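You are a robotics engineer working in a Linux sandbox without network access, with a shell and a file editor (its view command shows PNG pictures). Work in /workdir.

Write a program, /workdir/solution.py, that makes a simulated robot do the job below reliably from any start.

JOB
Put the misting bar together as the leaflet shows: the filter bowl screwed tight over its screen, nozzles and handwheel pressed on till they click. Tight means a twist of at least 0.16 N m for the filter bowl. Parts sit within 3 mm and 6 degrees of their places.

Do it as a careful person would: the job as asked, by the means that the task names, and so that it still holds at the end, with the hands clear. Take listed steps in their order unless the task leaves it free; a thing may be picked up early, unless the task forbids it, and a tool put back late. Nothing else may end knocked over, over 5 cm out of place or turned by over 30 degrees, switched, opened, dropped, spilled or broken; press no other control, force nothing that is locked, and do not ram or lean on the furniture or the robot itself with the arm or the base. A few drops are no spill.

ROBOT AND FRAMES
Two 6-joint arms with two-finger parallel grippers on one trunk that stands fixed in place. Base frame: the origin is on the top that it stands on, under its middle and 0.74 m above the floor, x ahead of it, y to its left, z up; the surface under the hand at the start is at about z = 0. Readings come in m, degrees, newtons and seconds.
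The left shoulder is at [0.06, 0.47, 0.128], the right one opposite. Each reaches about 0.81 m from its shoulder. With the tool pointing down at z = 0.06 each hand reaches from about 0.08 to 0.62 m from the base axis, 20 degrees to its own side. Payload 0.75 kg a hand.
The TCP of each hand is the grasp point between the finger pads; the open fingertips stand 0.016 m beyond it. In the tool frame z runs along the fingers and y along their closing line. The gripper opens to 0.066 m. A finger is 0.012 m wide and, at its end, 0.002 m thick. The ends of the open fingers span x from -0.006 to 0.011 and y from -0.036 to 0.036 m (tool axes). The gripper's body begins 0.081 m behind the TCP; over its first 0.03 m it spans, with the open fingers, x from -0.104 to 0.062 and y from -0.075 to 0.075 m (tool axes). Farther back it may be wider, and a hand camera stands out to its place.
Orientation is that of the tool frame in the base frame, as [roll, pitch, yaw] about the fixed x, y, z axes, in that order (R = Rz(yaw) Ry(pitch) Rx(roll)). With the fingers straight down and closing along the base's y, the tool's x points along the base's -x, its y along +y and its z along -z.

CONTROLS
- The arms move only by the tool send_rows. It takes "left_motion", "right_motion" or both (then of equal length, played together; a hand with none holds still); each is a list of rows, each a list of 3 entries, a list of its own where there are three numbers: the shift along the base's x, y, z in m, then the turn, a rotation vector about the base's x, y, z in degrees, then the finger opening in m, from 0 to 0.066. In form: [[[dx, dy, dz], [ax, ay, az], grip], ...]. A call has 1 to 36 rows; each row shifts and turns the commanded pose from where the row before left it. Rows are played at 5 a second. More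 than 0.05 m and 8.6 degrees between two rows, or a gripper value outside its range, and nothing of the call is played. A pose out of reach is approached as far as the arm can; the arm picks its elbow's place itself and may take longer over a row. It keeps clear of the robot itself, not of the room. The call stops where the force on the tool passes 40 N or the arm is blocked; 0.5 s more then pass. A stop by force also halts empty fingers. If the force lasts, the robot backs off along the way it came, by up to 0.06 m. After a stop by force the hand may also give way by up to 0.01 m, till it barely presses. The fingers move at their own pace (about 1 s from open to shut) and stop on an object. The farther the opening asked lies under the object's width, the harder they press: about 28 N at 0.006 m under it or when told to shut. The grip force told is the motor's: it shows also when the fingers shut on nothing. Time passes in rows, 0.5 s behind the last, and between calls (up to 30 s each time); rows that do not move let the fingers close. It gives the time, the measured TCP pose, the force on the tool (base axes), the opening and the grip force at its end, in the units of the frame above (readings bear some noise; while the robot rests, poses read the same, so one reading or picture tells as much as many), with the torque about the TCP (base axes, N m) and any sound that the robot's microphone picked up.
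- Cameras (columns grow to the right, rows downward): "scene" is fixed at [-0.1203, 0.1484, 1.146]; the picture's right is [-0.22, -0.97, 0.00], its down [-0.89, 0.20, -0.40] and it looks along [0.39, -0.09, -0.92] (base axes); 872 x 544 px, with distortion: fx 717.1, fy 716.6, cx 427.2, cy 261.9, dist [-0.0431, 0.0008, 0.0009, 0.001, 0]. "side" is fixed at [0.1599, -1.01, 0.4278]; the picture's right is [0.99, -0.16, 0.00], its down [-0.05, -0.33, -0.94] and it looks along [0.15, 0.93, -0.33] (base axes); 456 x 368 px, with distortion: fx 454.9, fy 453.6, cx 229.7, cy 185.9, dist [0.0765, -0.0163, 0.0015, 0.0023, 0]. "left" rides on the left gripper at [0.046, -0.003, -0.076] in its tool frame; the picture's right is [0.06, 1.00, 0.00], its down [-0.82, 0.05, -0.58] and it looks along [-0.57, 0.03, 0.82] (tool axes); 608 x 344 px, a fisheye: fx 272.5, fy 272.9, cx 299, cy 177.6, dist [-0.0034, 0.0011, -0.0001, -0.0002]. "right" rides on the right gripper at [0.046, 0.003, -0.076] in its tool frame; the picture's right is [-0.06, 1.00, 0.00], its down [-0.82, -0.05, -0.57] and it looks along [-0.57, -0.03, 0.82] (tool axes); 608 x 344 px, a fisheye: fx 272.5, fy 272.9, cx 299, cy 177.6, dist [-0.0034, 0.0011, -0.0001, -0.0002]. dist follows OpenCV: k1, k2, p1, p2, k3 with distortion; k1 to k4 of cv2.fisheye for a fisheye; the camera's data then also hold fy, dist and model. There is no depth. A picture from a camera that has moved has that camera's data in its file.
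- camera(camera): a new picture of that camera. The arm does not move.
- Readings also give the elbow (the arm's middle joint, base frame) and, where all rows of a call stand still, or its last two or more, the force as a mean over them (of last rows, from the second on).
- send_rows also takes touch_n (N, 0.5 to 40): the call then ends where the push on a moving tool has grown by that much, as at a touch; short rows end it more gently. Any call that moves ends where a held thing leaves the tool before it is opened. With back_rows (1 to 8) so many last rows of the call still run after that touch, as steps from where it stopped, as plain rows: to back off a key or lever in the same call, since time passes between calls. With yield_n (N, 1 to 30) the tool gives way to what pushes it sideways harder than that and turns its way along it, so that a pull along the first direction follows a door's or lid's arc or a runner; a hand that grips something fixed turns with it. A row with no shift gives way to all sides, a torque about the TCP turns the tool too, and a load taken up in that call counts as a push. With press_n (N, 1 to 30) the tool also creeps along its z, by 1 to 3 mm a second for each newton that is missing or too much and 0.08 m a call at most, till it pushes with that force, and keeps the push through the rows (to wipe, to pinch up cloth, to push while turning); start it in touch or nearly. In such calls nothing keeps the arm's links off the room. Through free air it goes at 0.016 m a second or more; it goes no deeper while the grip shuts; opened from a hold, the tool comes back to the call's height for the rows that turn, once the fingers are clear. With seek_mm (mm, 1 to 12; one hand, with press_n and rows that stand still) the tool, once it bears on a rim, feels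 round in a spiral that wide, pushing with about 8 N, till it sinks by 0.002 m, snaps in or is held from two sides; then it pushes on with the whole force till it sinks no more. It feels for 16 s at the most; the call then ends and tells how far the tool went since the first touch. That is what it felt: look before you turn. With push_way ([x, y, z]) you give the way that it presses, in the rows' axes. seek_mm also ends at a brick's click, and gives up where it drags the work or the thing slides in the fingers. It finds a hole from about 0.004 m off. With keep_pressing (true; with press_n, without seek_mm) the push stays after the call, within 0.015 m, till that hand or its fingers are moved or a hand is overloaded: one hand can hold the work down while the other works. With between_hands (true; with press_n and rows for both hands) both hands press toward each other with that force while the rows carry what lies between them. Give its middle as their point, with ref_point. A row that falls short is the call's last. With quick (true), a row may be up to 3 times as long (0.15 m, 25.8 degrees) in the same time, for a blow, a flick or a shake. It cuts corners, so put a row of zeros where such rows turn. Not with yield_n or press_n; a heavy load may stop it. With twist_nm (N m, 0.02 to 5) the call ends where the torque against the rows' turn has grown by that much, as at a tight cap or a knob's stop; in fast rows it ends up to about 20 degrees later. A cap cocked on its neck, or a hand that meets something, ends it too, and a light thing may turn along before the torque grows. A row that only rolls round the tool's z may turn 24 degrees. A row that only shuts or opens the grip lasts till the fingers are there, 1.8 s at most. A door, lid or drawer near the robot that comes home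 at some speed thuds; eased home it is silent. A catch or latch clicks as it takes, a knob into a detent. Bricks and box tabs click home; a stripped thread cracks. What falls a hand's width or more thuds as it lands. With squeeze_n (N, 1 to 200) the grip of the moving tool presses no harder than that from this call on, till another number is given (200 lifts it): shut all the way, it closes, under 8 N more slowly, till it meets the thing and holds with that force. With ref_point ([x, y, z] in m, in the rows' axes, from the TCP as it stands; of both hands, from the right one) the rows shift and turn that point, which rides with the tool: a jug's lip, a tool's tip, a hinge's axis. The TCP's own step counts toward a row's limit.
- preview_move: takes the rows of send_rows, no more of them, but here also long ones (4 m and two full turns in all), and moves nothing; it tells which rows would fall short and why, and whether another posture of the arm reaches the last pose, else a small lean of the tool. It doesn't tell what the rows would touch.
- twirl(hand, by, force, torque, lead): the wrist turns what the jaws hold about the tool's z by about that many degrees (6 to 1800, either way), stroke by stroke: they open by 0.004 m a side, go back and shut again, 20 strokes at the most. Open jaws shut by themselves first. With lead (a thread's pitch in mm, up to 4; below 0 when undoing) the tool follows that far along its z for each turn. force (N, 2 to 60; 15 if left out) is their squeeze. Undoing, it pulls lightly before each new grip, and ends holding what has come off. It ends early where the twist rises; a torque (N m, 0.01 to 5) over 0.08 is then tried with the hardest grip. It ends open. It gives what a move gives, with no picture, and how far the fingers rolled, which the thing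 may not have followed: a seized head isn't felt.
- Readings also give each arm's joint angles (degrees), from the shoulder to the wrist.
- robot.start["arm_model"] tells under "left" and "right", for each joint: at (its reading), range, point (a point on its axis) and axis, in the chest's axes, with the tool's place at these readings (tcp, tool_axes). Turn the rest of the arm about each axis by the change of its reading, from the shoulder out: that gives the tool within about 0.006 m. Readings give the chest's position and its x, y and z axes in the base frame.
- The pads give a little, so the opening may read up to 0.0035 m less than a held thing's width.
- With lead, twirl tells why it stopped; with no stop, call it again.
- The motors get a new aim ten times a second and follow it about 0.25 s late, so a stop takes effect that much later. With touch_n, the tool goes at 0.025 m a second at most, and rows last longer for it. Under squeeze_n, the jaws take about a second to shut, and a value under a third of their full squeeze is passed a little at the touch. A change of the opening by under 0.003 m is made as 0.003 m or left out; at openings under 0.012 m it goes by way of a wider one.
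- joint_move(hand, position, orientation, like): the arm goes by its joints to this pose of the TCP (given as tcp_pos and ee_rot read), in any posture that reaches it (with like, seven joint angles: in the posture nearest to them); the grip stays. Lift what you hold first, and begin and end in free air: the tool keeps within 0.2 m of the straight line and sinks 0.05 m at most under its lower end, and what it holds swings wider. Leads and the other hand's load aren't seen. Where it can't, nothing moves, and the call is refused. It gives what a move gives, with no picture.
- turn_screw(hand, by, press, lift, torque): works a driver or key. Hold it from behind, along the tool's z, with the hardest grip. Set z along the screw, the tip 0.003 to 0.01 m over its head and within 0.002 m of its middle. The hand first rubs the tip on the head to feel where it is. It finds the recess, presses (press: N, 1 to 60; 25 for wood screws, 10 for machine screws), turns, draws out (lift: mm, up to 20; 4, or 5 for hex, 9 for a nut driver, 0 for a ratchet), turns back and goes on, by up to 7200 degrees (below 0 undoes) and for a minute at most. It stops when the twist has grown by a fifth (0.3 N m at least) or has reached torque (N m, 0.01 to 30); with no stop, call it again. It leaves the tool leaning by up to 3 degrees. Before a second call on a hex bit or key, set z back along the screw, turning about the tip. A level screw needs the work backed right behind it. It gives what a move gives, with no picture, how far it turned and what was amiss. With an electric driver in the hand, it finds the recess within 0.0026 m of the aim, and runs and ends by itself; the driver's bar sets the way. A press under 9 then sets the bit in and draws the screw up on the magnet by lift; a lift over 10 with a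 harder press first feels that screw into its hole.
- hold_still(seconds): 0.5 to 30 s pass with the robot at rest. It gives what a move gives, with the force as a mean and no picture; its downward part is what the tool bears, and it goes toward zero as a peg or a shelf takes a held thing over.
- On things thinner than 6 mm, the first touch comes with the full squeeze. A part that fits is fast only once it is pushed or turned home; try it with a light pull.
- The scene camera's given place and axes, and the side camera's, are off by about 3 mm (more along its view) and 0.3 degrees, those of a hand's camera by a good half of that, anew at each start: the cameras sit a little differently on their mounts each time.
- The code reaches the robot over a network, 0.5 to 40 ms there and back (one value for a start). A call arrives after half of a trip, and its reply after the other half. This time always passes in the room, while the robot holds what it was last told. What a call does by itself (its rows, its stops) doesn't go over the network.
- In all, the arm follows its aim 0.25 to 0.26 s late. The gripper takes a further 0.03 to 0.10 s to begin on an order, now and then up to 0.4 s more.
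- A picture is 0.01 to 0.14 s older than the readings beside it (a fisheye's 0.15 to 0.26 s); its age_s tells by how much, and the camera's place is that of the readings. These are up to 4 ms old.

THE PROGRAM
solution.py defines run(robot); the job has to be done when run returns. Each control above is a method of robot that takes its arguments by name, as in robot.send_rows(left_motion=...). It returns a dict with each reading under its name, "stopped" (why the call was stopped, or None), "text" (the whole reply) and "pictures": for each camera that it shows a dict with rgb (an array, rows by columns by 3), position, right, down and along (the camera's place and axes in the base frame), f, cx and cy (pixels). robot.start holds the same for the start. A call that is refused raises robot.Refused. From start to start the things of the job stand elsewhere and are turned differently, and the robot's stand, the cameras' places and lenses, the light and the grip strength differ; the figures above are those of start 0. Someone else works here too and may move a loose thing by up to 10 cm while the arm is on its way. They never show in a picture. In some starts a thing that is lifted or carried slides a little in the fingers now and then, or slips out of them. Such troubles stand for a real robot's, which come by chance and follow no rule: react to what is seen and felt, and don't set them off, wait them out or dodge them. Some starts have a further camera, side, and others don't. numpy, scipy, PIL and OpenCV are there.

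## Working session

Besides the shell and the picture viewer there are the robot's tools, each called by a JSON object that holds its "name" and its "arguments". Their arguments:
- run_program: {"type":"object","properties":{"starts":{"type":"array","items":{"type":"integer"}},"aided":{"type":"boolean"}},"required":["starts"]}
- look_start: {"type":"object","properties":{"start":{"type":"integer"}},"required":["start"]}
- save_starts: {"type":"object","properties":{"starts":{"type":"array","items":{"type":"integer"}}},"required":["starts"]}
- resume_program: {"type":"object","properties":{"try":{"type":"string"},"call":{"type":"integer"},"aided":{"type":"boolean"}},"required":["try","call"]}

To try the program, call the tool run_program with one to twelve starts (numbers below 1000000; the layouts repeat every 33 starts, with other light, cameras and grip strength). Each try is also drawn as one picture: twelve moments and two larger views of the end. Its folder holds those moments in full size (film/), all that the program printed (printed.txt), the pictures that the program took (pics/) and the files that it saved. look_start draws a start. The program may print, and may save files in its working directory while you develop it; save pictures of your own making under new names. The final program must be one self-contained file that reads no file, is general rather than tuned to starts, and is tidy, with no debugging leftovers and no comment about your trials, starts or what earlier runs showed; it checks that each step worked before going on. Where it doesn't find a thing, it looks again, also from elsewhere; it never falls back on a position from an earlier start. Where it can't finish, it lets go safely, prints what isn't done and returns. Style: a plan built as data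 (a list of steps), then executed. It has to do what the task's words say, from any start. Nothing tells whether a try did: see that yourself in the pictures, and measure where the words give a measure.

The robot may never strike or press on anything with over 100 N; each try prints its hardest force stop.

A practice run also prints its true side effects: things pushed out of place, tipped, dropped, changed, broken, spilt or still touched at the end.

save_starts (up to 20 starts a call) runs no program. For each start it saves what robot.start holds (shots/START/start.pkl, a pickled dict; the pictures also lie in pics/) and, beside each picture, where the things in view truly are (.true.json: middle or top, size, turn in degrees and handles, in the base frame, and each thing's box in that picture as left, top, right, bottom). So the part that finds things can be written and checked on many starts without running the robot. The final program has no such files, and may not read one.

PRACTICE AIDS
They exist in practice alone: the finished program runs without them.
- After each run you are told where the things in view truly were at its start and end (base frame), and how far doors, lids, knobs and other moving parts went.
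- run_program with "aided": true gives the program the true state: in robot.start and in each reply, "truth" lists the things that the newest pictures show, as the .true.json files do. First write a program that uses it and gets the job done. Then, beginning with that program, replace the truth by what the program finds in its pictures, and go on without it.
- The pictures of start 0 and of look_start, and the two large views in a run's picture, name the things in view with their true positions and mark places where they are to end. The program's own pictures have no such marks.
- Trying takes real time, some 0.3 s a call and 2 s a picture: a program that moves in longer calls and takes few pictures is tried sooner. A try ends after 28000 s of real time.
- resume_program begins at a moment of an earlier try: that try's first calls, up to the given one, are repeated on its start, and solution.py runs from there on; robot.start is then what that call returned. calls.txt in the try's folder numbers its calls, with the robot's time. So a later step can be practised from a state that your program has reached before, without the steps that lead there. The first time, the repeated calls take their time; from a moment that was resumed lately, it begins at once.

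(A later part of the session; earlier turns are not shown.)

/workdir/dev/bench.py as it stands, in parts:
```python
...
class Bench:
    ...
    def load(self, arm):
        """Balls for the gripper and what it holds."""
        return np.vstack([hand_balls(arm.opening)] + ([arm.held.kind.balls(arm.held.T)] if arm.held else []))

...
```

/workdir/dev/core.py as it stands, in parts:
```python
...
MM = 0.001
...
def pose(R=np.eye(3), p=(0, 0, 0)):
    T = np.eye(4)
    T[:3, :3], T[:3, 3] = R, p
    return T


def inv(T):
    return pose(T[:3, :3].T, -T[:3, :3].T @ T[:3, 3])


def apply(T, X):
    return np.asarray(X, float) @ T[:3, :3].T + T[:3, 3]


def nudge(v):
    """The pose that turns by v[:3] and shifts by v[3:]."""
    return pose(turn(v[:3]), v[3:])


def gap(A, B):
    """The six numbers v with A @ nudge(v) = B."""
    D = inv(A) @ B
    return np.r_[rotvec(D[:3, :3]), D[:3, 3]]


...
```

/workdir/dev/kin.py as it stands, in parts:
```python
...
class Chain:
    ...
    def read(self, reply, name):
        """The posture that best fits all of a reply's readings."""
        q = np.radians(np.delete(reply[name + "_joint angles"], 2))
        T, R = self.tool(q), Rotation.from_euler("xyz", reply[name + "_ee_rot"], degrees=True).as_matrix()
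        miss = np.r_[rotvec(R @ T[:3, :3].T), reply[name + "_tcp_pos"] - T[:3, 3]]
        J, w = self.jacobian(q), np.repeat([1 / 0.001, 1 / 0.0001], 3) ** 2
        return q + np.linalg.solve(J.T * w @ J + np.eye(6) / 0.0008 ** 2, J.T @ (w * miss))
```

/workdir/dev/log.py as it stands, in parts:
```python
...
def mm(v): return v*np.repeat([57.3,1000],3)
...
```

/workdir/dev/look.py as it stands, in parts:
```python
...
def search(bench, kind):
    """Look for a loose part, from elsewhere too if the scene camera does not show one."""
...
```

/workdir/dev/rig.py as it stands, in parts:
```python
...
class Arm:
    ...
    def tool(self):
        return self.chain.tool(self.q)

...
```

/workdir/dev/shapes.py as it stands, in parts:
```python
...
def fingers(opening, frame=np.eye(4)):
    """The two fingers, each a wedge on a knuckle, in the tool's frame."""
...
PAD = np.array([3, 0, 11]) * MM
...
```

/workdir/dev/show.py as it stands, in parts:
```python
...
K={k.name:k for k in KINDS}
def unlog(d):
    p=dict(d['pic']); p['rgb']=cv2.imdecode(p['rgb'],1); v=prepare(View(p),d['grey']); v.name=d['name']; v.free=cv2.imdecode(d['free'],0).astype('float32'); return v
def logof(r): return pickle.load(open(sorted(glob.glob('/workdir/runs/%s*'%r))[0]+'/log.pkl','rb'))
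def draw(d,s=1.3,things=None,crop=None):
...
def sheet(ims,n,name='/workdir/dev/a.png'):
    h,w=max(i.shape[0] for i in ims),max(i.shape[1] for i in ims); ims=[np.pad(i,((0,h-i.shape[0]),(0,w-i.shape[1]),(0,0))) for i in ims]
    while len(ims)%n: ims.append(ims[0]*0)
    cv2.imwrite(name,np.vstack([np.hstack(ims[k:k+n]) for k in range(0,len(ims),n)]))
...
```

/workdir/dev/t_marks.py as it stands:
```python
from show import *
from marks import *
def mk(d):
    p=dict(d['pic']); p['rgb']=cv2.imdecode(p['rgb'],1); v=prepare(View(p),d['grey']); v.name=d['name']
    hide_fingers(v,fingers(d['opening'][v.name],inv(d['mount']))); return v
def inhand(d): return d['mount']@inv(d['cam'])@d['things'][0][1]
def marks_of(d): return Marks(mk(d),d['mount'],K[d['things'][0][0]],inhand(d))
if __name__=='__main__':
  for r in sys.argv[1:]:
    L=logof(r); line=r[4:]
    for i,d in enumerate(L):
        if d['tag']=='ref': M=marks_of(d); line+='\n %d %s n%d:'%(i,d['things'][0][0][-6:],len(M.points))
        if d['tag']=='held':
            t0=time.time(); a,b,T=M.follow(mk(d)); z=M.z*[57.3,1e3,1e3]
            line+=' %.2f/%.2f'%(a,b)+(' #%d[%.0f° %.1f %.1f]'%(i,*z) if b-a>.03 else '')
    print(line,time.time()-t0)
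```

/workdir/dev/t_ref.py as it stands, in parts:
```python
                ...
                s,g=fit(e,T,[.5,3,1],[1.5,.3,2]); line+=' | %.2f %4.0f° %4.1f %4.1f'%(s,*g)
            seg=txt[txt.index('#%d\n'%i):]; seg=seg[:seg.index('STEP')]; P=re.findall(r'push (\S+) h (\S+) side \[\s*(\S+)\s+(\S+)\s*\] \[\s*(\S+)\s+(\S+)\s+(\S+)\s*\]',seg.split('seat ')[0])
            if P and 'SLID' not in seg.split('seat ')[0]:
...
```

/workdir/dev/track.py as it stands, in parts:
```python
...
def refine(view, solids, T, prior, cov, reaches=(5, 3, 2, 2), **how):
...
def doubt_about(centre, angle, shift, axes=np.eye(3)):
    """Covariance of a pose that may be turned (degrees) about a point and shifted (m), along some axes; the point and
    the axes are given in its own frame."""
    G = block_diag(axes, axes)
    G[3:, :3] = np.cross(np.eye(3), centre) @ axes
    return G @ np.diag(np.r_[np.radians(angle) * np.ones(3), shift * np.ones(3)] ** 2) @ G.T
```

View /workdir/dev/a.png

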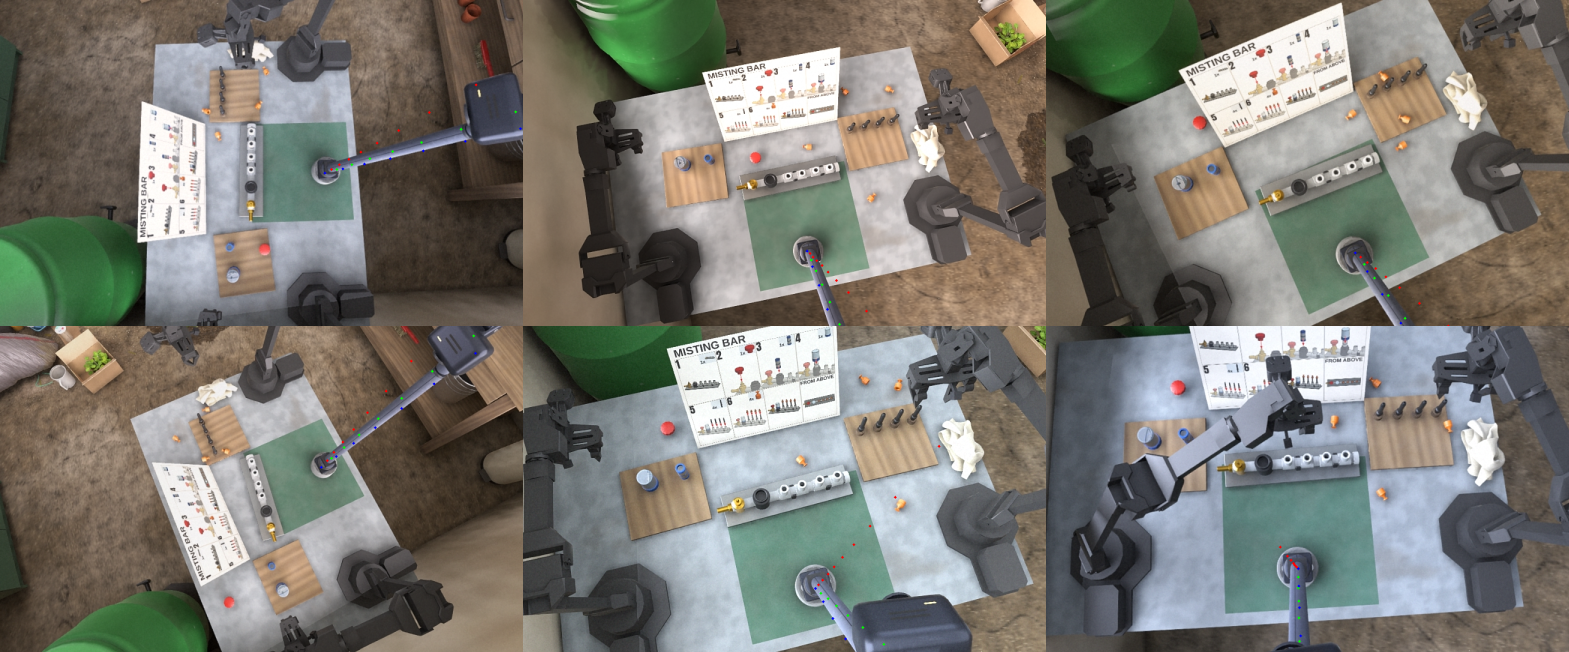

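```bash
cd /workdir/dev && export OMP_NUM_THREADS=1 OPENBLAS_NUM_THREADS=1; sed -n '/riser 2 into its socket 0/,/riser 3 into/p' ../runs/022_start45/out.txt | grep "push\|seat" | cut -c1-110; python3 show.py 022_start45 92,93,95,96,99,102
```

```text
 454 STEP push riser 2 into its socket 0 (real 492 s)
 482   seating right 0.22
 496       push 0 h 19.56 side [0.02 0.01] [0.2 0.  1.7] open 10.6
 497       push 0 h 19.06 side [0.   0.22] [-0.5 -1.7  7. ] open 10.6
 498       push 7.0 h 16.5 side [-0.07  0.41] [-1.2 -1.4 11.7] open 10.6
 500       push 14.0 h 15.11 side [-0.16  0.27] [ 0.1 -0.3 12.4] open 10.6
 501       push 21.0 h 6.85 side [-0.6  -0.47] [ 0.   1.5 13. ] open 10.6
 503       push 21.0 h -0.54 side [-0.4  -0.21] [ 2.   0.9 14.3] open 10.6
 504       push 21.0 h -2.08 side [-0.6   0.29] [-0.8 -1.4 22. ] open 10.6
 505       push 26.0 h -6.56 side [-0.48  0.36] [ 0.7  0.3 22.5] open 10.6
 507       push 26.0 h -6.65 side [-0.48  0.35] [-0.8 -1.8 30.2] open 10.6
 514     seat riser 2 0.72 [ 0.18  0.07  0.   -0.07  0.    0.52] #60
 514 STEP push riser 3 into its socket 0 (real 562 s)
```

View /workdir/dev/a.png

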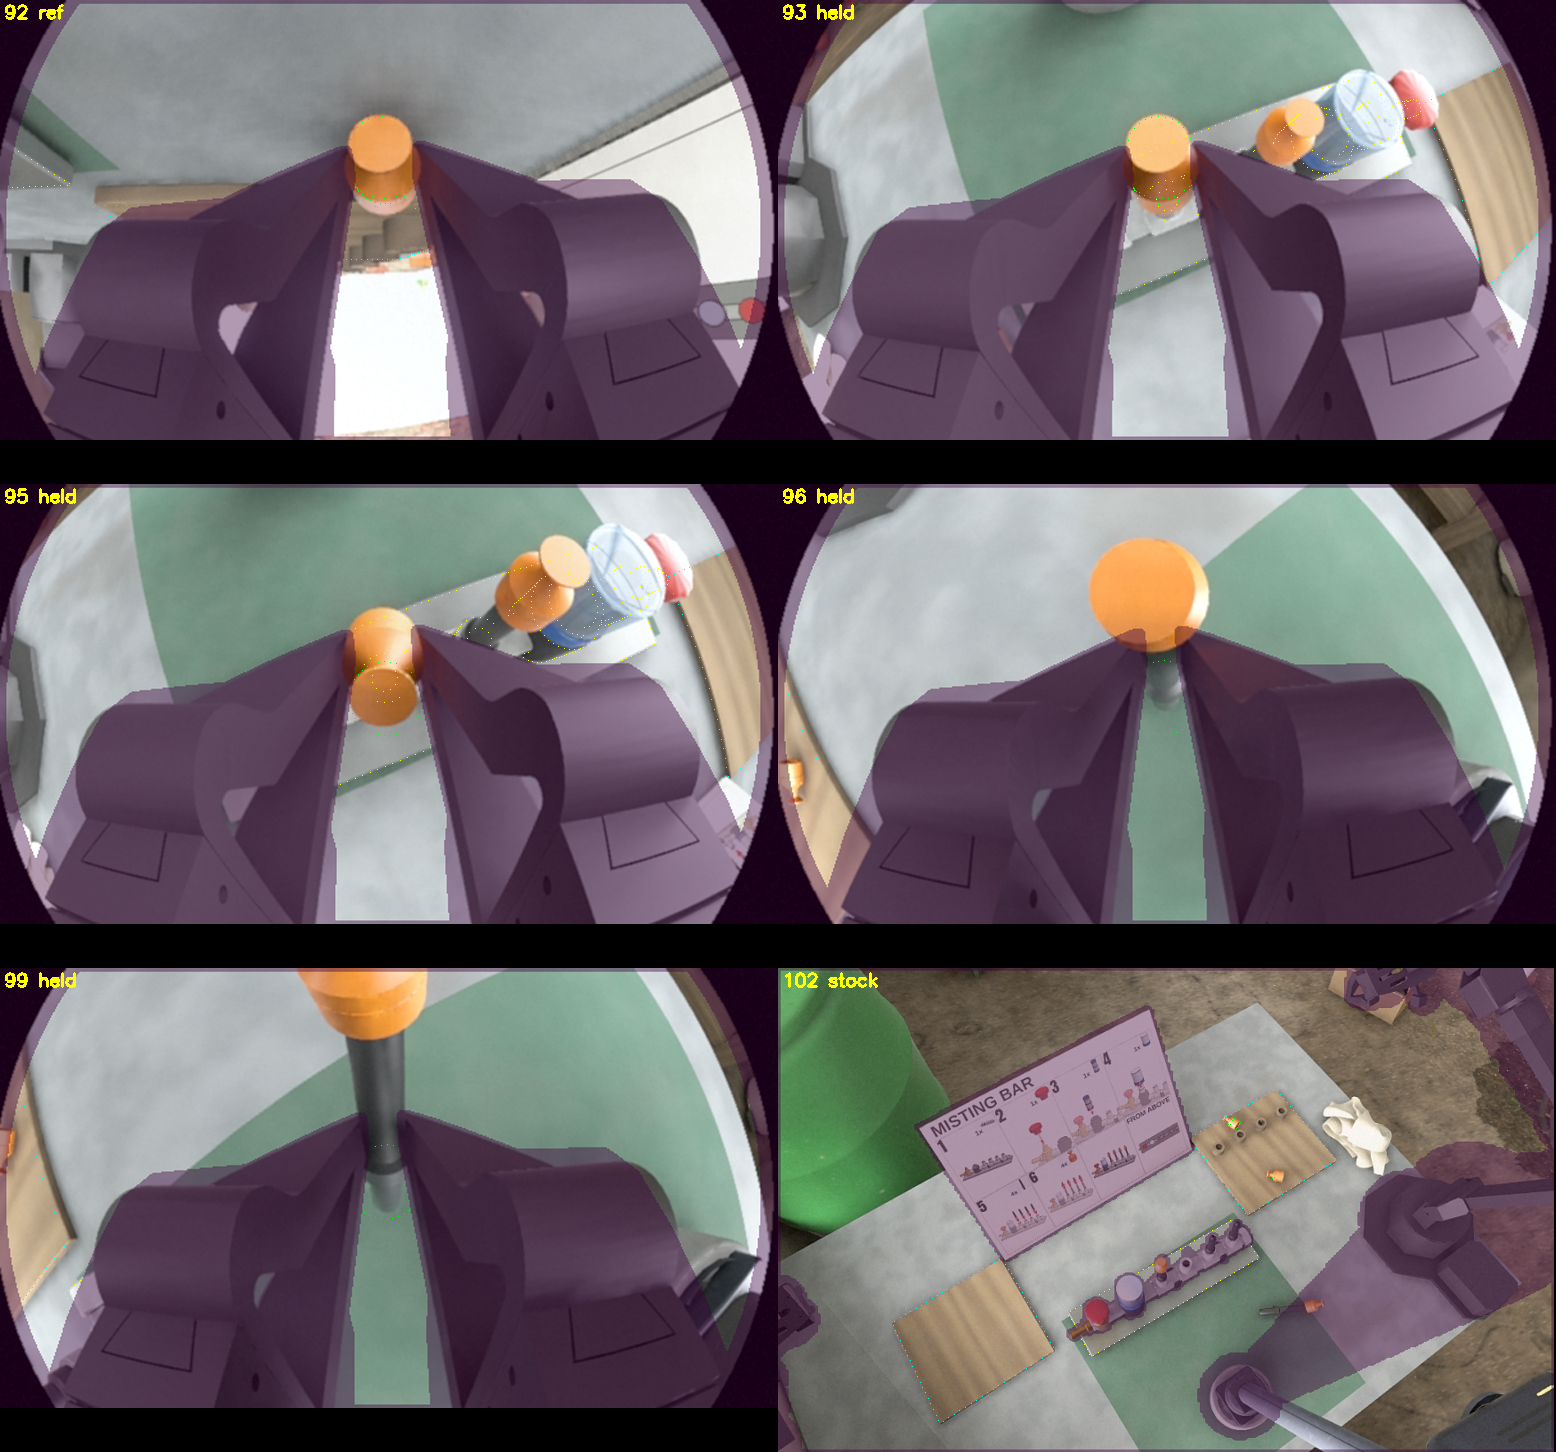

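```bash
cd /workdir/dev && export OMP_NUM_THREADS=1 OPENBLAS_NUM_THREADS=1; cat > q.py <<'EOF'
from show import *
L=logof('022_start45'); ims=[]
for i in (89,91,93,95):
    v=unlog(L[i]); im=(255*(v.rgb[:,:,::-1]/255.)**.6).astype('uint8')[20:260,200:460]; ims.append(cv2.resize(im,None,fx=1.5,fy=1.5,interpolation=cv2.INTER_CUBIC))
sheet(ims,4)
for i in (93,95,96,99):
    d=L[i]; tool=d['cam']@inv(d['mount']); print(i,d['t'],(inv(d['pipe'])@tool).round(3)[:3].tolist(),d['opening'])
EOF
python3 q.py; awk '$2>774 && $2<796' ../runs/022_start45/calls.txt | tr '\n' ';'; ls ../runs/022_start45/film
```

```text
93 760.9 [[-0.265, -0.941, -0.209, 0.052], [-0.76, 0.337, -0.555, 0.009], [0.593, 0.012, -0.805, 0.173]] {'left': 0.0657, 'right': 0.019}
95 776.2 [[-0.26, -0.943, -0.205, 0.05], [-0.762, 0.331, -0.556, 0.009], [0.593, 0.012, -0.805, 0.139]] {'left': 0.0657, 'right': 0.0186}
96 791.2 [[0.693, -0.599, 0.401, 0.177], [-0.5, -0.801, -0.33, -0.169], [0.519, 0.028, -0.854, 0.067]] {'left': 0.0657, 'right': 0.0106}
99 813.4 [[0.771, -0.449, 0.453, 0.153], [-0.382, -0.894, -0.236, -0.143], [0.511, 0.009, -0.86, 0.055]] {'left': 0.0657, 'right': 0.0106}
381 776.2 s send_rows;382 776.2 s camera;383 777.6 s send_rows;384 778.7 s send_rows;385 779.9 s send_rows;386 781.0 s send_rows;387 782.7 s send_rows;388 784.0 s send_rows;389 787.3 s send_rows;390 789.3 s send_rows;391 791.2 s send_rows;392 791.2 s camera;393 793.0 s send_rows;394 794.0 s send_rows;00_0s.png
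01_52s.png
02_105s.png
03_213s.png
04_328s.png
05_513s.png
06_677s.png
07_803s.png
08_988s.png
09_1269s.png
10_1475s.png
11_1705s.png
```

View /workdir/dev/a.png

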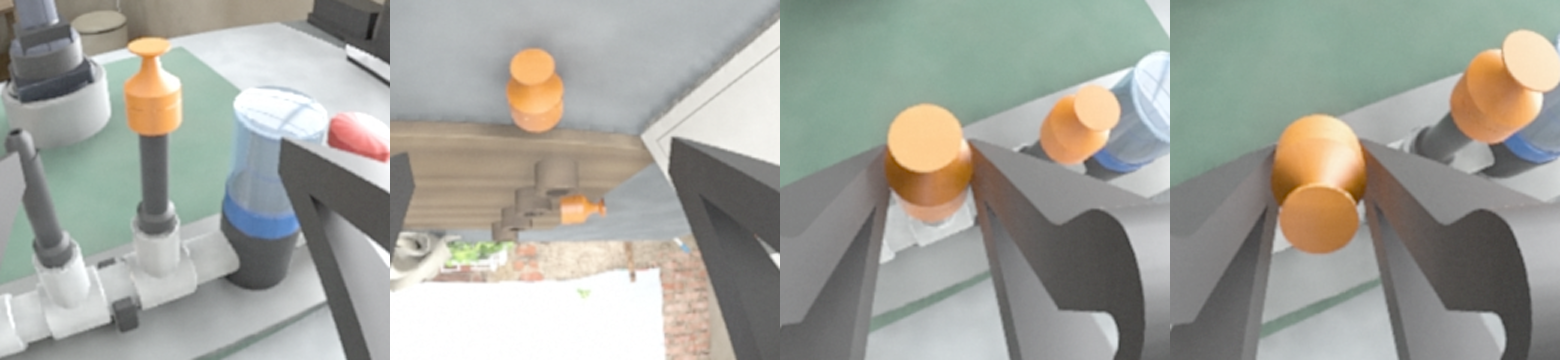

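```bash
cd /workdir/dev && export OMP_NUM_THREADS=1 OPENBLAS_NUM_THREADS=1; cat > t_side.py <<'EOF'
from show import *
import re
rows=[]
for r in sorted(glob.glob('/workdir/runs/%s*'%sys.argv[1])):
    L=pickle.load(open(r+'/log.pkl','rb')); txt=open(r+'/out.txt').read()
    for i,d in enumerate(L):
        if d['tag']!='ref' or sys.argv[2] not in d['things'][0][0]: continue
        line=[l for l in txt.split('\n') if l.endswith('#%d'%i)][0]; sc=float(line.split()[2]); g=np.array(re.search(r'\[(.*)\]',line).group(1).split(),float)
        seg=txt[txt.index('#%d\n'%i):]; seg=re.split('STEP|seat |lift |set down',seg)[0]
        P=re.findall(r'push (\S+) h (\S+) side \[\s*(\S+)\s+(\S+)\s*\] \[\s*(\S+)\s+(\S+)\s+(\S+)\s*\]',seg)
        if not P: continue
        P=np.array(P,float); e=L[i+1]; tool=e['cam']@inv(e['mount']); T=inv(tool)@e['things'][0][1]; G=inv(T)
        lat=np.cross([0,1,0],T[:3,2]); w=(tool[:3,:3]@lat)[:2]; y=tool[:2,1]
        foot=pose(p=PAD)@nudge(g/np.repeat([57.3,1000],3))@pose(p=-PAD); dl=(T[:3,3]-apply(inv(foot),T[:3,3]))@lat*1000
        h0=P[np.argmax(P[:,6]>3),1]
        rows.append((np.degrees(np.arctan2(-G[2,0],-G[2,2])),r[-7:],i,sc,g[1],dl,h0,P[-1,1],P[-1,6],P[-1,2:4]@w,P[-1,4:6]@w,P[-1,2:4]@y,'snap' in seg))
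for x in sorted(rows): print('sl%4.0f %s #%3d sc %.2f rot %5.1f lat %4.1f | h0 %4.1f end %4.1f F%3.0f side %4.1f Fs %4.1f y %4.1f %s'%x)
EOF
python3 t_side.py 022 nozzle
```

```text
sl -93 start37 #107 sc 0.68 rot  -2.6 lat  1.7 | h0  8.3 end  0.8 F 18 side  0.8 Fs  0.9 y -1.8 True
sl -90 start65 # 96 sc 0.82 rot  -0.2 lat  0.2 | h0  5.1 end  0.3 F 17 side -0.4 Fs  1.1 y -0.8 True
sl -90 start59 # 91 sc 0.83 rot   0.2 lat  0.2 | h0  7.3 end -0.3 F 20 side -0.8 Fs  0.7 y -0.4 True
sl -90 start37 # 93 sc 0.81 rot   0.4 lat  0.4 | h0  7.5 end -0.4 F 21 side  0.5 Fs  0.4 y -3.5 True
sl -77 start38 # 81 sc 0.81 rot  -1.8 lat  0.8 | h0  6.9 end -0.2 F 24 side -1.2 Fs -0.1 y -0.3 True
sl -76 start45 # 85 sc 0.88 rot  -0.9 lat -0.1 | h0  6.0 end -0.9 F 17 side  0.7 Fs -0.6 y  1.5 True
sl -75 start41 # 98 sc 0.75 rot  -0.7 lat -0.7 | h0  7.3 end  0.4 F 18 side -0.7 Fs -0.2 y -1.0 True
sl -75 start41 #105 sc 0.74 rot   0.2 lat -0.2 | h0  9.7 end  2.0 F 18 side  0.5 Fs  0.3 y  2.0 True
sl -74 start41 # 84 sc 0.77 rot   0.7 lat  0.6 | h0  6.9 end -0.2 F 23 side -0.7 Fs -0.6 y -0.8 True
sl -74 _start3 # 70 sc 0.82 rot   0.9 lat  0.4 | h0  7.3 end -0.0 F 22 side -0.5 Fs  0.4 y  1.5 True
sl -74 start37 #100 sc 0.83 rot   1.1 lat  1.6 | h0  8.3 end  0.8 F 16 side -0.3 Fs  0.1 y -2.0 True
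sl -73 start34 #100 sc 0.61 rot   1.7 lat -0.5 | h0  7.0 end -0.1 F 18 side  0.9 Fs -0.8 y -1.3 True
sl -59 start52 #124 sc 0.69 rot   0.6 lat  0.5 | h0  6.9 end  0.2 F 15 side -0.8 Fs  0.2 y  1.2 True
sl -59 start59 # 84 sc 0.78 rot   0.8 lat  1.2 | h0  6.8 end  0.4 F 18 side  0.2 Fs -0.6 y  1.1 True
sl -59 _start3 # 89 sc 0.93 rot   0.9 lat  0.3 | h0  8.2 end  0.6 F 18 side  0.7 Fs  0.4 y  1.6 True
sl -59 start34 # 85 sc 0.95 rot   1.0 lat -0.1 | h0  8.7 end  1.5 F 23 side -0.6 Fs  2.3 y  2.0 True
sl -59 start38 # 74 sc 0.88 rot   1.1 lat -0.6 | h0  9.4 end  0.3 F 21 side -1.0 Fs  1.0 y -1.7 True
sl -59 start38 # 88 sc 0.88 rot   1.4 lat  0.8 | h0  8.4 end  0.8 F 14 side  0.9 Fs -0.5 y  1.5 True
sl -59 start65 # 84 sc 0.73 rot   1.2 lat  0.4 | h0  7.4 end  0.4 F 17 side  0.5 Fs  0.6 y  1.9 True
sl -58 _start3 # 81 sc 0.96 rot   1.7 lat  0.5 | h0  6.9 end  1.8 F 16 side  0.4 Fs  0.3 y  0.8 True
sl -58 start38 #104 sc 0.78 rot   2.3 lat -0.0 | h0  7.9 end  0.5 F 17 side  1.0 Fs  0.1 y  2.3 True
sl -45 start52 #131 sc 0.91 rot   0.1 lat -0.0 | h0  8.0 end -0.1 F 21 side  0.2 Fs  1.5 y -0.3 True
sl -45 start59 # 77 sc 0.94 rot  -0.2 lat  0.6 | h0  7.7 end  0.8 F 18 side  0.3 Fs  0.6 y  0.4 True
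sl -45 start52 #138 sc 0.97 rot   0.4 lat -0.3 | h0  7.7 end  0.5 F 15 side  1.1 Fs  0.4 y  1.1 True
sl -44 start41 # 91 sc 0.87 rot   1.4 lat  0.6 | h0  7.2 end -0.0 F 18 side -0.5 Fs -0.2 y -0.7 True
sl -36 start45 # 92 sc 0.72 rot   8.4 lat -3.7 | h0 11.3 end -4.8 F 22 side -0.1 Fs  0.9 y  1.3 False
sl -33 start52 #117 sc 0.84 rot  -3.1 lat  1.4 | h0  6.9 end -3.7 F 21 side  0.5 Fs  0.1 y -0.5 True
sl -30 _start3 # 97 sc 0.37 rot   0.3 lat -0.6 | h0  7.9 end  1.0 F 15 side  0.2 Fs  0.2 y  1.8 True
sl   0 start65 #104 sc 0.62 rot  -0.1 lat -0.1 | h0  8.1 end  0.7 F 22 side  0.7 Fs  0.8 y  0.8 True
sl  59 start65 # 77 sc 0.87 rot  -0.9 lat -0.9 | h0  8.2 end  0.8 F 23 side -0.4 Fs -1.3 y -1.9 True
sl  73 start59 # 98 sc 0.84 rot  -1.5 lat -0.1 | h0  6.6 end  0.2 F 17 side -0.9 Fs -0.4 y -2.1 True
sl  78 start37 # 86 sc 0.75 rot   2.6 lat -4.7 | h0  7.6 end  0.4 F 24 side -0.2 Fs  0.0 y  1.9 True
sl 111 start34 #110 sc 0.85 rot   0.8 lat  0.0 | h0  6.8 end  0.4 F 18 side  0.6 Fs -0.2 y  0.8 True
```

```bash
cd /workdir/dev && export OMP_NUM_THREADS=1 OPENBLAS_NUM_THREADS=1; cat > t_ref2.py <<'EOF'
from t_marks import *
import re
def fit(d,T,ang,sh,reaches):
    v=mk(d); back=inv(T); k=K[d['things'][0][0]]; tool=d['cam']@inv(d['mount'])
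    cov=doubt_about(apply(back,PAD),ang,np.array(sh)*MM,back[:3,:3])
    f=refine(v,k.solids,inv(d['mount'])@T,inv(d['mount'])@T,cov,reaches=reaches,up=(tool@T)[2,:3],others=fingers(d['opening'][v.name],back))
    T2=d['mount']@f.T; g=mm(gap(pose(p=PAD),T2@back@pose(p=PAD))); return f.score,g[1],(T2[:3,3]-T[:3,3])@np.cross([0,1,0],T[:3,2])*1000
for r in sorted(glob.glob('/workdir/runs/%s*'%sys.argv[1])):
    L=pickle.load(open(r+'/log.pkl','rb')); txt=open(r+'/out.txt').read()
    for i,d in enumerate(L):
        if d['tag']!='ref' or sys.argv[2] not in d['things'][0][0] or L[i+1]['tag']!='held': continue
        line=[l for l in txt.split('\n') if l.endswith('#%d'%i)][0]; sc=float(line.split()[2]); g=np.array(re.search(r'\[(.*)\]',line).group(1).split(),float)
        T=inhand(d)
        if sc>.45: T=inv(pose(p=PAD)@nudge(g/np.repeat([57.3,1000],3))@pose(p=-PAD))@T
        G=inv(T); out=[]
        for e in (d,L[i+1]):
            out+=[fit(e,T,[.5,1.5,1],[.7,.3,.7],(3,2,2)),fit(e,T,[.5,3,1],[1.2,.3,1.5],(6,4,3,2,2))]
        o=np.array(out)
        if np.ptp(o[:,2])>float(sys.argv[3]): print(r[-7:],i,'sl%4.0f'%np.degrees(np.arctan2(-G[2,0],-G[2,2])),' | '.join('%.2f %4.1f° %4.1f'%x for x in out))
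EOF
python3 t_ref2.py 022 nozzle 0.8; python3 t_ref2.py 022 riser 2; python3 t_ref2.py 022 wheel 0.8;python3 t_ref2.py 022 filter 0.8
```

```text
start37 86 sl  75 0.61  1.2° -2.1 | 0.75  2.7° -4.3 | 0.59 -0.0° -1.3 | 0.62  0.7° -1.6
start37 107 sl -90 0.65 -1.2°  1.1 | 0.68 -2.6°  1.6 | 0.46 -2.2°  0.7 | 0.47 -2.8°  0.6
start45 92 sl -45 0.51  1.8° -0.9 | 0.61  7.2° -3.4 | 0.68  0.7° -0.3 | 0.67  0.8° -0.3
start52 117 sl -30 0.81 -2.9°  1.6 | 0.82 -3.2°  1.7 | 0.96  0.3°  0.7 | 0.95  0.6°  0.7
start59 98 sl  75 0.83 -1.1° -0.1 | 0.83 -1.3° -0.1 | 0.60 -2.5°  1.9 | 0.61 -2.4°  2.3
_start3 42 sl  -0 0.36 -0.3°  0.0 | 0.48 -2.5°  2.4 | 0.56  0.7° -0.5 | 0.58  0.4° -0.2
_start3 56 sl   0 0.36 -0.1° -0.1 | 0.50 -3.0°  1.9 | 0.47 -0.1°  0.1 | 0.49  0.3°  0.0
_start3 63 sl   0 0.35  0.5° -0.4 | 0.48 -2.8°  2.0 | 0.49 -0.0°  0.0 | 0.51  0.6° -0.1
start34 57 sl   0 0.32 -0.2° -0.0 | 0.49 -4.1°  1.7 | 0.53  0.3° -0.3 | 0.53  1.1° -0.5
start37 65 sl  -0 0.34 -0.2°  0.6 | 0.49 -3.5°  2.6 | 0.33  0.2°  0.1 | 0.45  0.9° -0.2
start37 72 sl   0 0.28 -0.2°  0.5 | 0.37 -2.6°  2.9 | 0.41  0.8° -0.8 | 0.52  2.5° -0.9
start38 40 sl   0 0.38  0.2° -0.2 | 0.48 -3.3°  1.8 | 0.54  0.4° -0.2 | 0.52  1.0° -0.3
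start38 47 sl   0 0.33  0.5° -0.3 | 0.41 -2.9°  2.0 | 0.37  0.1°  0.0 | 0.39  0.3° -0.0
start45 67 sl  -0 0.31 -0.0° -0.2 | 0.48 -2.5°  2.5 | 0.57  1.2° -0.7 | 0.59  2.9° -1.5
start52 55 sl   0 0.40 -0.2° -0.1 | 0.49 -3.9°  1.8 | 0.62  0.9° -0.8 | 0.62  0.7° -0.8
start52 96 sl  -0 0.41  0.1° -0.2 | 0.60 -4.2°  1.5 | 0.42  1.0° -0.8 | 0.49  1.1° -0.9
start59 42 sl  -0 0.36 -0.1°  0.0 | 0.39 -2.7°  2.4 | 0.52  0.7° -0.4 | 0.54  1.6° -0.7
start65 47 sl   0 0.28  0.1° -0.6 | 0.43 -3.3°  1.8 | 0.59  0.7° -1.0 | 0.61  0.2° -0.9
start65 54 sl   0 0.45  0.5° -0.8 | 0.55 -2.9°  1.6 | 0.42  0.5° -1.2 | 0.40 -0.0° -1.8
start65 61 sl  -0 0.37  0.6° -1.1 | 0.53 -2.8°  1.6 | 0.55  1.1° -1.1 | 0.56  0.4° -0.7
start65 68 sl   0 0.35  0.1° -0.8 | 0.52 -3.9°  1.0 | 0.53  0.1° -0.7 | 0.53  2.3° -1.8
_start3 16 sl  -0 0.62  0.7°  0.0 | 0.62  1.2° -0.4 | 0.53 -0.6°  0.5 | 0.54 -7.1°  2.6
start34 20 sl   0 0.59  0.2° -0.5 | 0.62  0.7° -0.9 | 0.59 -0.1° -0.4 | 0.62  0.9° -1.3
start52 19 sl  -0 0.40 -0.8°  0.5 | 0.43 -4.7°  2.7 | 0.53 -0.6°  0.1 | 0.57 -0.4° -0.2
start37 23 sl  -0 0.60 -0.3° -0.1 | 0.61 -0.3° -0.3 | 0.50 -0.6°  0.3 | 0.54  0.1° -0.7
start41 23 sl  -0 0.52 -0.3° -0.8 | 0.52 -0.4° -1.0 | 0.39 -1.0° -0.1 | 0.44  2.0° -3.6
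start45 23 sl  -0 0.49 -0.1°  0.5 | 0.50 -0.0°  0.6 | 0.44  0.5°  0.0 | 0.44  2.0° -1.6
```

```bash
cd /workdir/dev && wc -l *.py && cat b.sh mk.sh && cat look.py
```

```text
    32 aid.py
    35 base.py
   160 bench.py
   220 core.py
    12 crops.py
    11 dbg.py
    27 e1.py
    24 e2.py
    15 e3.py
    16 e4.py
    56 e5.py
    55 e6.py
     4 ed.py
    27 fing0.py
    29 fing1.py
    15 fr.py
    50 geo0.py
   124 grasp.py
   482 job.py
    84 kin.py
    49 kin0.py
    98 kinds.py
    23 log.py
   250 look.py
    31 m0.py
    72 marks.py
    14 off.py
    25 parts1.py
    59 pipe1.py
    20 pipe2.py
     7 q.py
   219 rig.py
   225 see.py
    22 sh.py
    46 shapes.py
    26 show.py
    10 t3.py
    13 t_held0.py
    18 t_held1.py
     9 t_leaf.py
    11 t_like.py
    16 t_marks.py
     9 t_noz.py
    14 t_plan.py
    23 t_plan2.py
    19 t_ref.py
    19 t_ref2.py
    28 t_see.py
    17 t_side.py
    61 tools.py
   161 track.py
    97 world.py
     5 wrap.py
  3194 total
#!/bin/bash
cd /workdir/dev && ./mk.sh core log track shapes kin world rig kinds see marks bench look grasp job ${1:-wrap}
#!/bin/bash
# usage: mk.sh mod1 mod2 ... -> solution.py
cd /workdir/dev
python3 - "$@" <<'PY'
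import sys,re
out=[]
for m in sys.argv[1:]:
    s=open(m+'.py').read()
    s=re.sub(r'^from \w+ import \*\n','',s,flags=re.M)
    out.append(s.strip('\n')+'\n')
open('/workdir/solution.py','w').write('\n\n'.join(out))
PY
python3 -m py_compile /workdir/solution.py
from bench import *

ROBOT_POST = [Lathe(plain(BLACK, (0, 0), (64, 0), (64, 30), (34, 60), (34, 800), (0, 800)))]
ARM_FOOT = plain(BLACK, (0, 0), (108, 0), (108, 16), (70, 16), (70, 165), (0, 165))
SURE = {RISER: 0.55, WHEEL: 0.45, SCREEN: 0.45, BOWL: 0.45, NOZZLE: 0.35}


def picture(bench, name):
    view = prepare(View(bench.robot.camera(camera=name)["pictures"][name]), bench.greys[name])
    view.name = name
    if name in HANDS:
        view.read = bench.gauge.chains[name].inverse(view.given @ inv(bench.gauge.mounts[name]))[0][0]
    return view


def without_robot(bench, view):
    """Leave the post, the arms' feet and the arms out of a picture."""
    solids, balls = list(ROBOT_POST), []
    for arm in bench.arms:
        foot = pose(p=arm.chain.shoulder * [1, 1, 0])
        solids += [Lathe(ARM_FOOT, foot), block([-175, -58, 0], [0, 58, 78], BLACK, frame=foot)]
        if arm.name != view.name:
            balls.append(arm_balls(arm.chain, arm.q, bench.load(arm))[0])
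    hide(view, solids, inv(bench.gauge.camera(view)), np.vstack(balls))
    return view


def hand_picture(bench, arm, mount=False):
    """A hand camera's picture without its fingers, which may first serve to find how the camera is mounted."""
    view = picture(bench, arm.name)
    if mount:
        bench.gauge.sight(view, fingers(arm.opening), lambda x: inv(bench.gauge.mount(arm.name, x)),
                          doubt_about([0, 0, 0], 0.15, 0.4 * MM), 0.4, up=-UP)
    hide_fingers(view, fingers(arm.opening, inv(bench.gauge.mount(arm.name))))
    return view


def look_at(bench, arms, point, distance, mount=False, **how):
    """A picture of a point by the first of these arms that can get one."""
    for arm in arms:
        T = bench.viewpoint(arm, point, distance, **how)
        if T is not None:
            bench.reach(arm, T)
            return hand_picture(bench, arm, mount)
    return None


def finder(bench, view):
    return Finder(view, bench.gauge.camera(view), bench.floor)


def sight_pipe(bench, view, least=0.45):
    """Learn from the pipe's edges in a picture, if they are about where they are expected."""
    gauge = bench.gauge
    eye = apply(inv(gauge.pipe()), gauge.camera(view)[:3, 3])
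    T0 = inv(gauge.camera(view)) @ gauge.pipe()  #dbg
    fit = gauge.sight(view, bench.pipe_solids(), lambda x: inv(gauge.camera(view, x)) @ gauge.pipe(x),
                      doubt_about(eye, 0.08, 0.3 * MM), least)
    say('    pipe', view.name, fit.score, fit.count, mm(gap(T0, fit.T)), keep('pipe', view, bench))  #dbg
    return fit


def check_pipe(bench, view):
    """Follow the pipe from close by; only if that explains the picture clearly better has it shifted."""
    gauge = bench.gauge
    gauge.loosen_pipe(0.15, 0.5 * MM)
    still = sight_pipe(bench, view, 0.33)
    if still.score < 0.45 and still.count >= 30:
        cov, least = gauge.cov.copy(), max(0.4, still.score + 0.12)
        gauge.loosen_pipe(2, 6 * MM)
        if sight_pipe(bench, view, least).score < least:
            gauge.cov = cov
            if still.score < 0.25:
                raise Trouble("the pipe is not where it was")


def find_pipe(bench, view):
    """Find the pipe anywhere in a picture."""
    colours = [BRASS, BLACK] + sorted({part.kind.colours[0] for part in bench.fitted.values()} & {RED, ORANGE})
    sort = Sort("misting pipe", bench.pipe_solids(), colours, [STEM, 0, 40], 300, headings([STEM, 0], 45))
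    for _, _, T in finder(bench, view).find([sort], 1, 0.5):
        bench.gauge.loosen_pipe(2, 0.01, about_upright(T))
        return sight_pipe(bench, view).score >= 0.45
    return False


def about_upright(T):
    return shifted(about_z(np.arctan2(T[1, 0], T[0, 0])), T[:3, 3] * [1, 1, 0])


def find_leaflet(bench, view):
    for _, _, T in finder(bench, view).find([LEAFLET], 1, 0.6):
        bench.leaflet = T


def missing(bench, kind):
    """How many parts of a kind must lie about."""
    return STOCK[kind] - sum(part.kind is kind for part in [*bench.fitted.values(), *(arm.held for arm in bench.arms)] if part)


def hide_known(bench, view):
    back = inv(bench.gauge.camera(view))
    hide(view, bench.pipe_solids()[1:], back @ bench.gauge.pipe())
    if bench.leaflet is not None:
        hide(view, LEAFLET.solids, back @ bench.leaflet)


def take_stock(bench, view, near=None):
    """Bring the list of loose parts up to date from a picture, all over or near a point."""
    look = finder(bench, view)
    for kinds in ([WHEEL], [SCREEN, BOWL], [RISER], [NOZZLE]):
        kinds = [kind for kind in kinds if missing(bench, kind)]
        if not kinds:
            continue
        found = [Part(kind, T, score) for score, kind, T in look.find(kinds, sum(map(STOCK.get, kinds)), 0.3, near)
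                 if score > SURE[kind] and (not cup_round(kind, T) or bench.floor(T[None, :3, 3])[0] or not bench.boards)]
        for kind in kinds:
            old = [part for part in bench.loose if part.kind is kind]
            for part in old:
                part.score *= 0.6 if look.shows(part.middle, near) else 1
            parts = sorted(old + [part for part in found if part.kind is kind], key=lambda part: -part.score)
            parts = [part for i, part in enumerate(parts)
                     if all(np.linalg.norm(part.middle - other.middle) > 1.6 * kind.radius for other in parts[:i])]
            bench.loose = [part for part in bench.loose if part not in old] + parts[:missing(bench, kind)]
    say('  stock', view.name, keep('stock', view, bench, *[(p.kind, p.T) for p in bench.loose]))  #dbg
    for p in bench.loose: say('     ', where(p)) if look.shows(p.middle, near) else 0  #dbg


def overview(bench):
    """The scene camera's picture, with the arms out of the way and the leaflet and the pipe found."""
    if bench.leaflet is None:
        find_leaflet(bench, without_robot(bench, picture(bench, "scene")))
    for arm in bench.arms:
        bench.park(arm)
    view = without_robot(bench, picture(bench, "scene"))
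    find_leaflet(bench, view)
    if bench.gauge.pipe_guess is not None:
        bench.gauge.loosen_pipe(0.15, 0.5 * MM)
    if (bench.gauge.pipe_guess is None or sight_pipe(bench, view).score < 0.45) and not find_pipe(bench, view):
        if not any(find_pipe(bench, other) for other in sweep(bench, view)):
            raise Trouble("the pipe is not to be seen")
    return view


def survey(bench):
    """Take stock of the whole table."""
    view = overview(bench)
    hide_known(bench, view)
    look = finder(bench, view)
    bench.boards = [T for _, _, T in look.find([BOARD], 2, 0.55)] or bench.boards
    bench.cloth = look.cloth()
    take_stock(bench, view)
    return view


def sweep(bench, scene):
    """Hand cameras' pictures from all over the table, first of the places that the scene camera sees worst."""
    chart = Chart(scene, bench.gauge.camera(scene), [0.08, -0.53], [0.65, 0.6], 0.01)
    points = np.array([(x, y, 0.01) for x in (0.17, 0.35, 0.53) for y in (-0.44, -0.22, 0, 0.22, 0.44)])
    hidden = [(~chart.known & (np.linalg.norm(chart.X - point, axis=2) < 0.13)).sum() for point in points]
    for point in points[np.argsort(hidden)[::-1]]:
        view = look_at(bench, [arm for arm in bench.nearest_arms(point) if not arm.held], point, 0.2)
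        if view is not None:
            view.point = point
            yield without_robot(bench, view)


def search(bench, kind):
    """Look for a loose part, from elsewhere too if the scene camera does not show one."""
    others = sweep(bench, survey(bench))
    while not any(part.kind is kind for part in bench.loose):
        view = next(others, None)
        if view is None:
            raise Trouble("no loose %s is to be seen" % kind.name)
        hide_known(bench, view)
        take_stock(bench, view, view.point)


def look_closely(bench, arm, part):
    """Look down on a loose part and its neighbours; the part of its kind that is now nearest to where it was."""
    point, failures = part.middle, len(bench.mishaps_near(part.middle))
    view = look_at(bench, [arm, arm.other], point, 0.085 + 0.6 * part.kind.length, twist=(0, 50, -50)[failures % 3],
                   lean=35 * ((part.kind is not NOZZLE) != (failures % 2)))
    if view is None:
        return part
    hide_known(bench, without_robot(bench, view))
    look = finder(bench, view)
    for i, T in enumerate(bench.boards):
        if np.linalg.norm(T[:3, 3] - point) < 0.2:
            score, T = look.follow(BOARD, T, look.doubt(BOARD, T, 0.0015, 2))
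            bench.boards[i] = T if score > 0.6 else bench.boards[i]
    bench.loose.remove(part)
    known = list(bench.loose)
    take_stock(bench, view, point)
    nearby = [new for new in bench.loose if new.kind is part.kind and new not in known]
    if not nearby:
        raise Trouble("the %s is not where it was" % part.kind.name)
    return min(nearby, key=lambda new: np.linalg.norm(new.middle - point))


def calibrate(bench, name):
    """Learn an arm's zero errors from views of the pipe."""
    arm, side = bench.arms[HANDS.index(name)], 1 if name == "left" else -1
    before, good = (bench.gauge.x.copy(), bench.gauge.cov.copy()), 0
    toward = np.sign(apply(inv(bench.gauge.pipe()), arm.chain.shoulder)[0])
    for x, distance, twist, lean, cant in ((90, 0.17, 0, 0, 0), (110, 0.12, 60, 15, 0), (0, 0.13, 20, 45, 0),
                                           (60, 0.12, -50, 10, 15), (130, 0.1, 30, 0, -15)):
        point = apply(bench.gauge.pipe(), [toward * x * MM, 0, 0.06]) + bench.rng.normal(0, 0.005, 3)
        view = look_at(bench, [arm], point, distance, True, twist=side * twist, lean=lean, cant=side * cant)
        good += view is not None and sight_pipe(bench, view).score > 0.6
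    say('  offsets', name, np.degrees(bench.gauge.offsets(name)), good)  #dbg
    if good < 3:
        bench.gauge.x, bench.gauge.cov = before
        raise Trouble("the %s camera does not show the pipe plainly" % name)


def mark_held(bench, arm):
    """Refine the pose of a part that has just been grasped, and note how it shows."""
    part, view, mount = arm.held, hand_picture(bench, arm), bench.gauge.mount(arm.name)
    seen, back = inv(mount) @ part.T, inv(part.T)
    cov = doubt_about(apply(back, PAD), [0.5, 3, 1], np.array([1.2, 0.3, 1.5]) * MM, back[:3, :3])
    fit = refine(view, part.kind.solids, seen, seen, cov, (6, 4, 3, 2, 2), up=(arm.tool @ part.T)[2, :3],
                 others=fingers(arm.opening, back))
    if fit.score > 0.45:
        part.T = mount @ fit.T
    say('    ref', fit.score, mm(gap(pose(p=PAD), mount @ fit.T @ back @ pose(p=PAD))), keep('ref', view, bench, (part.kind, arm.tool @ part.T)))  #dbg
    part.marks = Marks(view, mount, part.kind, part.T)


def sight_held(bench, arm, view):
    """Follow the held part if it has slid between the pads, and leave it out of the picture. Whether it was seen."""
    part = arm.held
    T = part.marks.follow(view)
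    moved = 'LOST' if T is None else 'SLID' if np.abs(T - part.T).max() > 1e-6 else ''  #dbg
    if T is not None:
        part.T = T
    say('    held', *getattr(part.marks, 'told', ()), moved, keep('held', view, bench, (part.kind, arm.tool @ part.T)))  #dbg
    hide(view, part.kind.solids, inv(bench.gauge.mount(arm.name)) @ part.T)
    return T is not None


def sight_seat(bench, view, seat, high):
    """How well a picture shows the seat's part there, about so much too high, and the part's pose from its seat."""
    pipe, kept = bench.gauge.pipe(), [part for other, part in bench.fitted.items() if other is not seat]
    cov = doubt_about([0, 0, 0], [1, 1, 0.01], np.array([0.5 * MM, 0.5 * MM, seat.entry / 4]))
    solids = PIPE + [solid for part in kept if part.kind is not SCREEN for solid in part.kind.solids_at(part.T)]
    others = [Moved(solid, inv(seat.T)) for solid in solids]
    score, T = finder(bench, view).follow(seat.kind, pipe @ seat.T @ at(z=high / MM), cov, others)
    say('    seat', seat.name, score, mm(gap(pipe @ seat.T, T)), keep('seat', view, bench, (seat.kind, T)))  #dbg
    return score, inv(pipe @ seat.T) @ T
```

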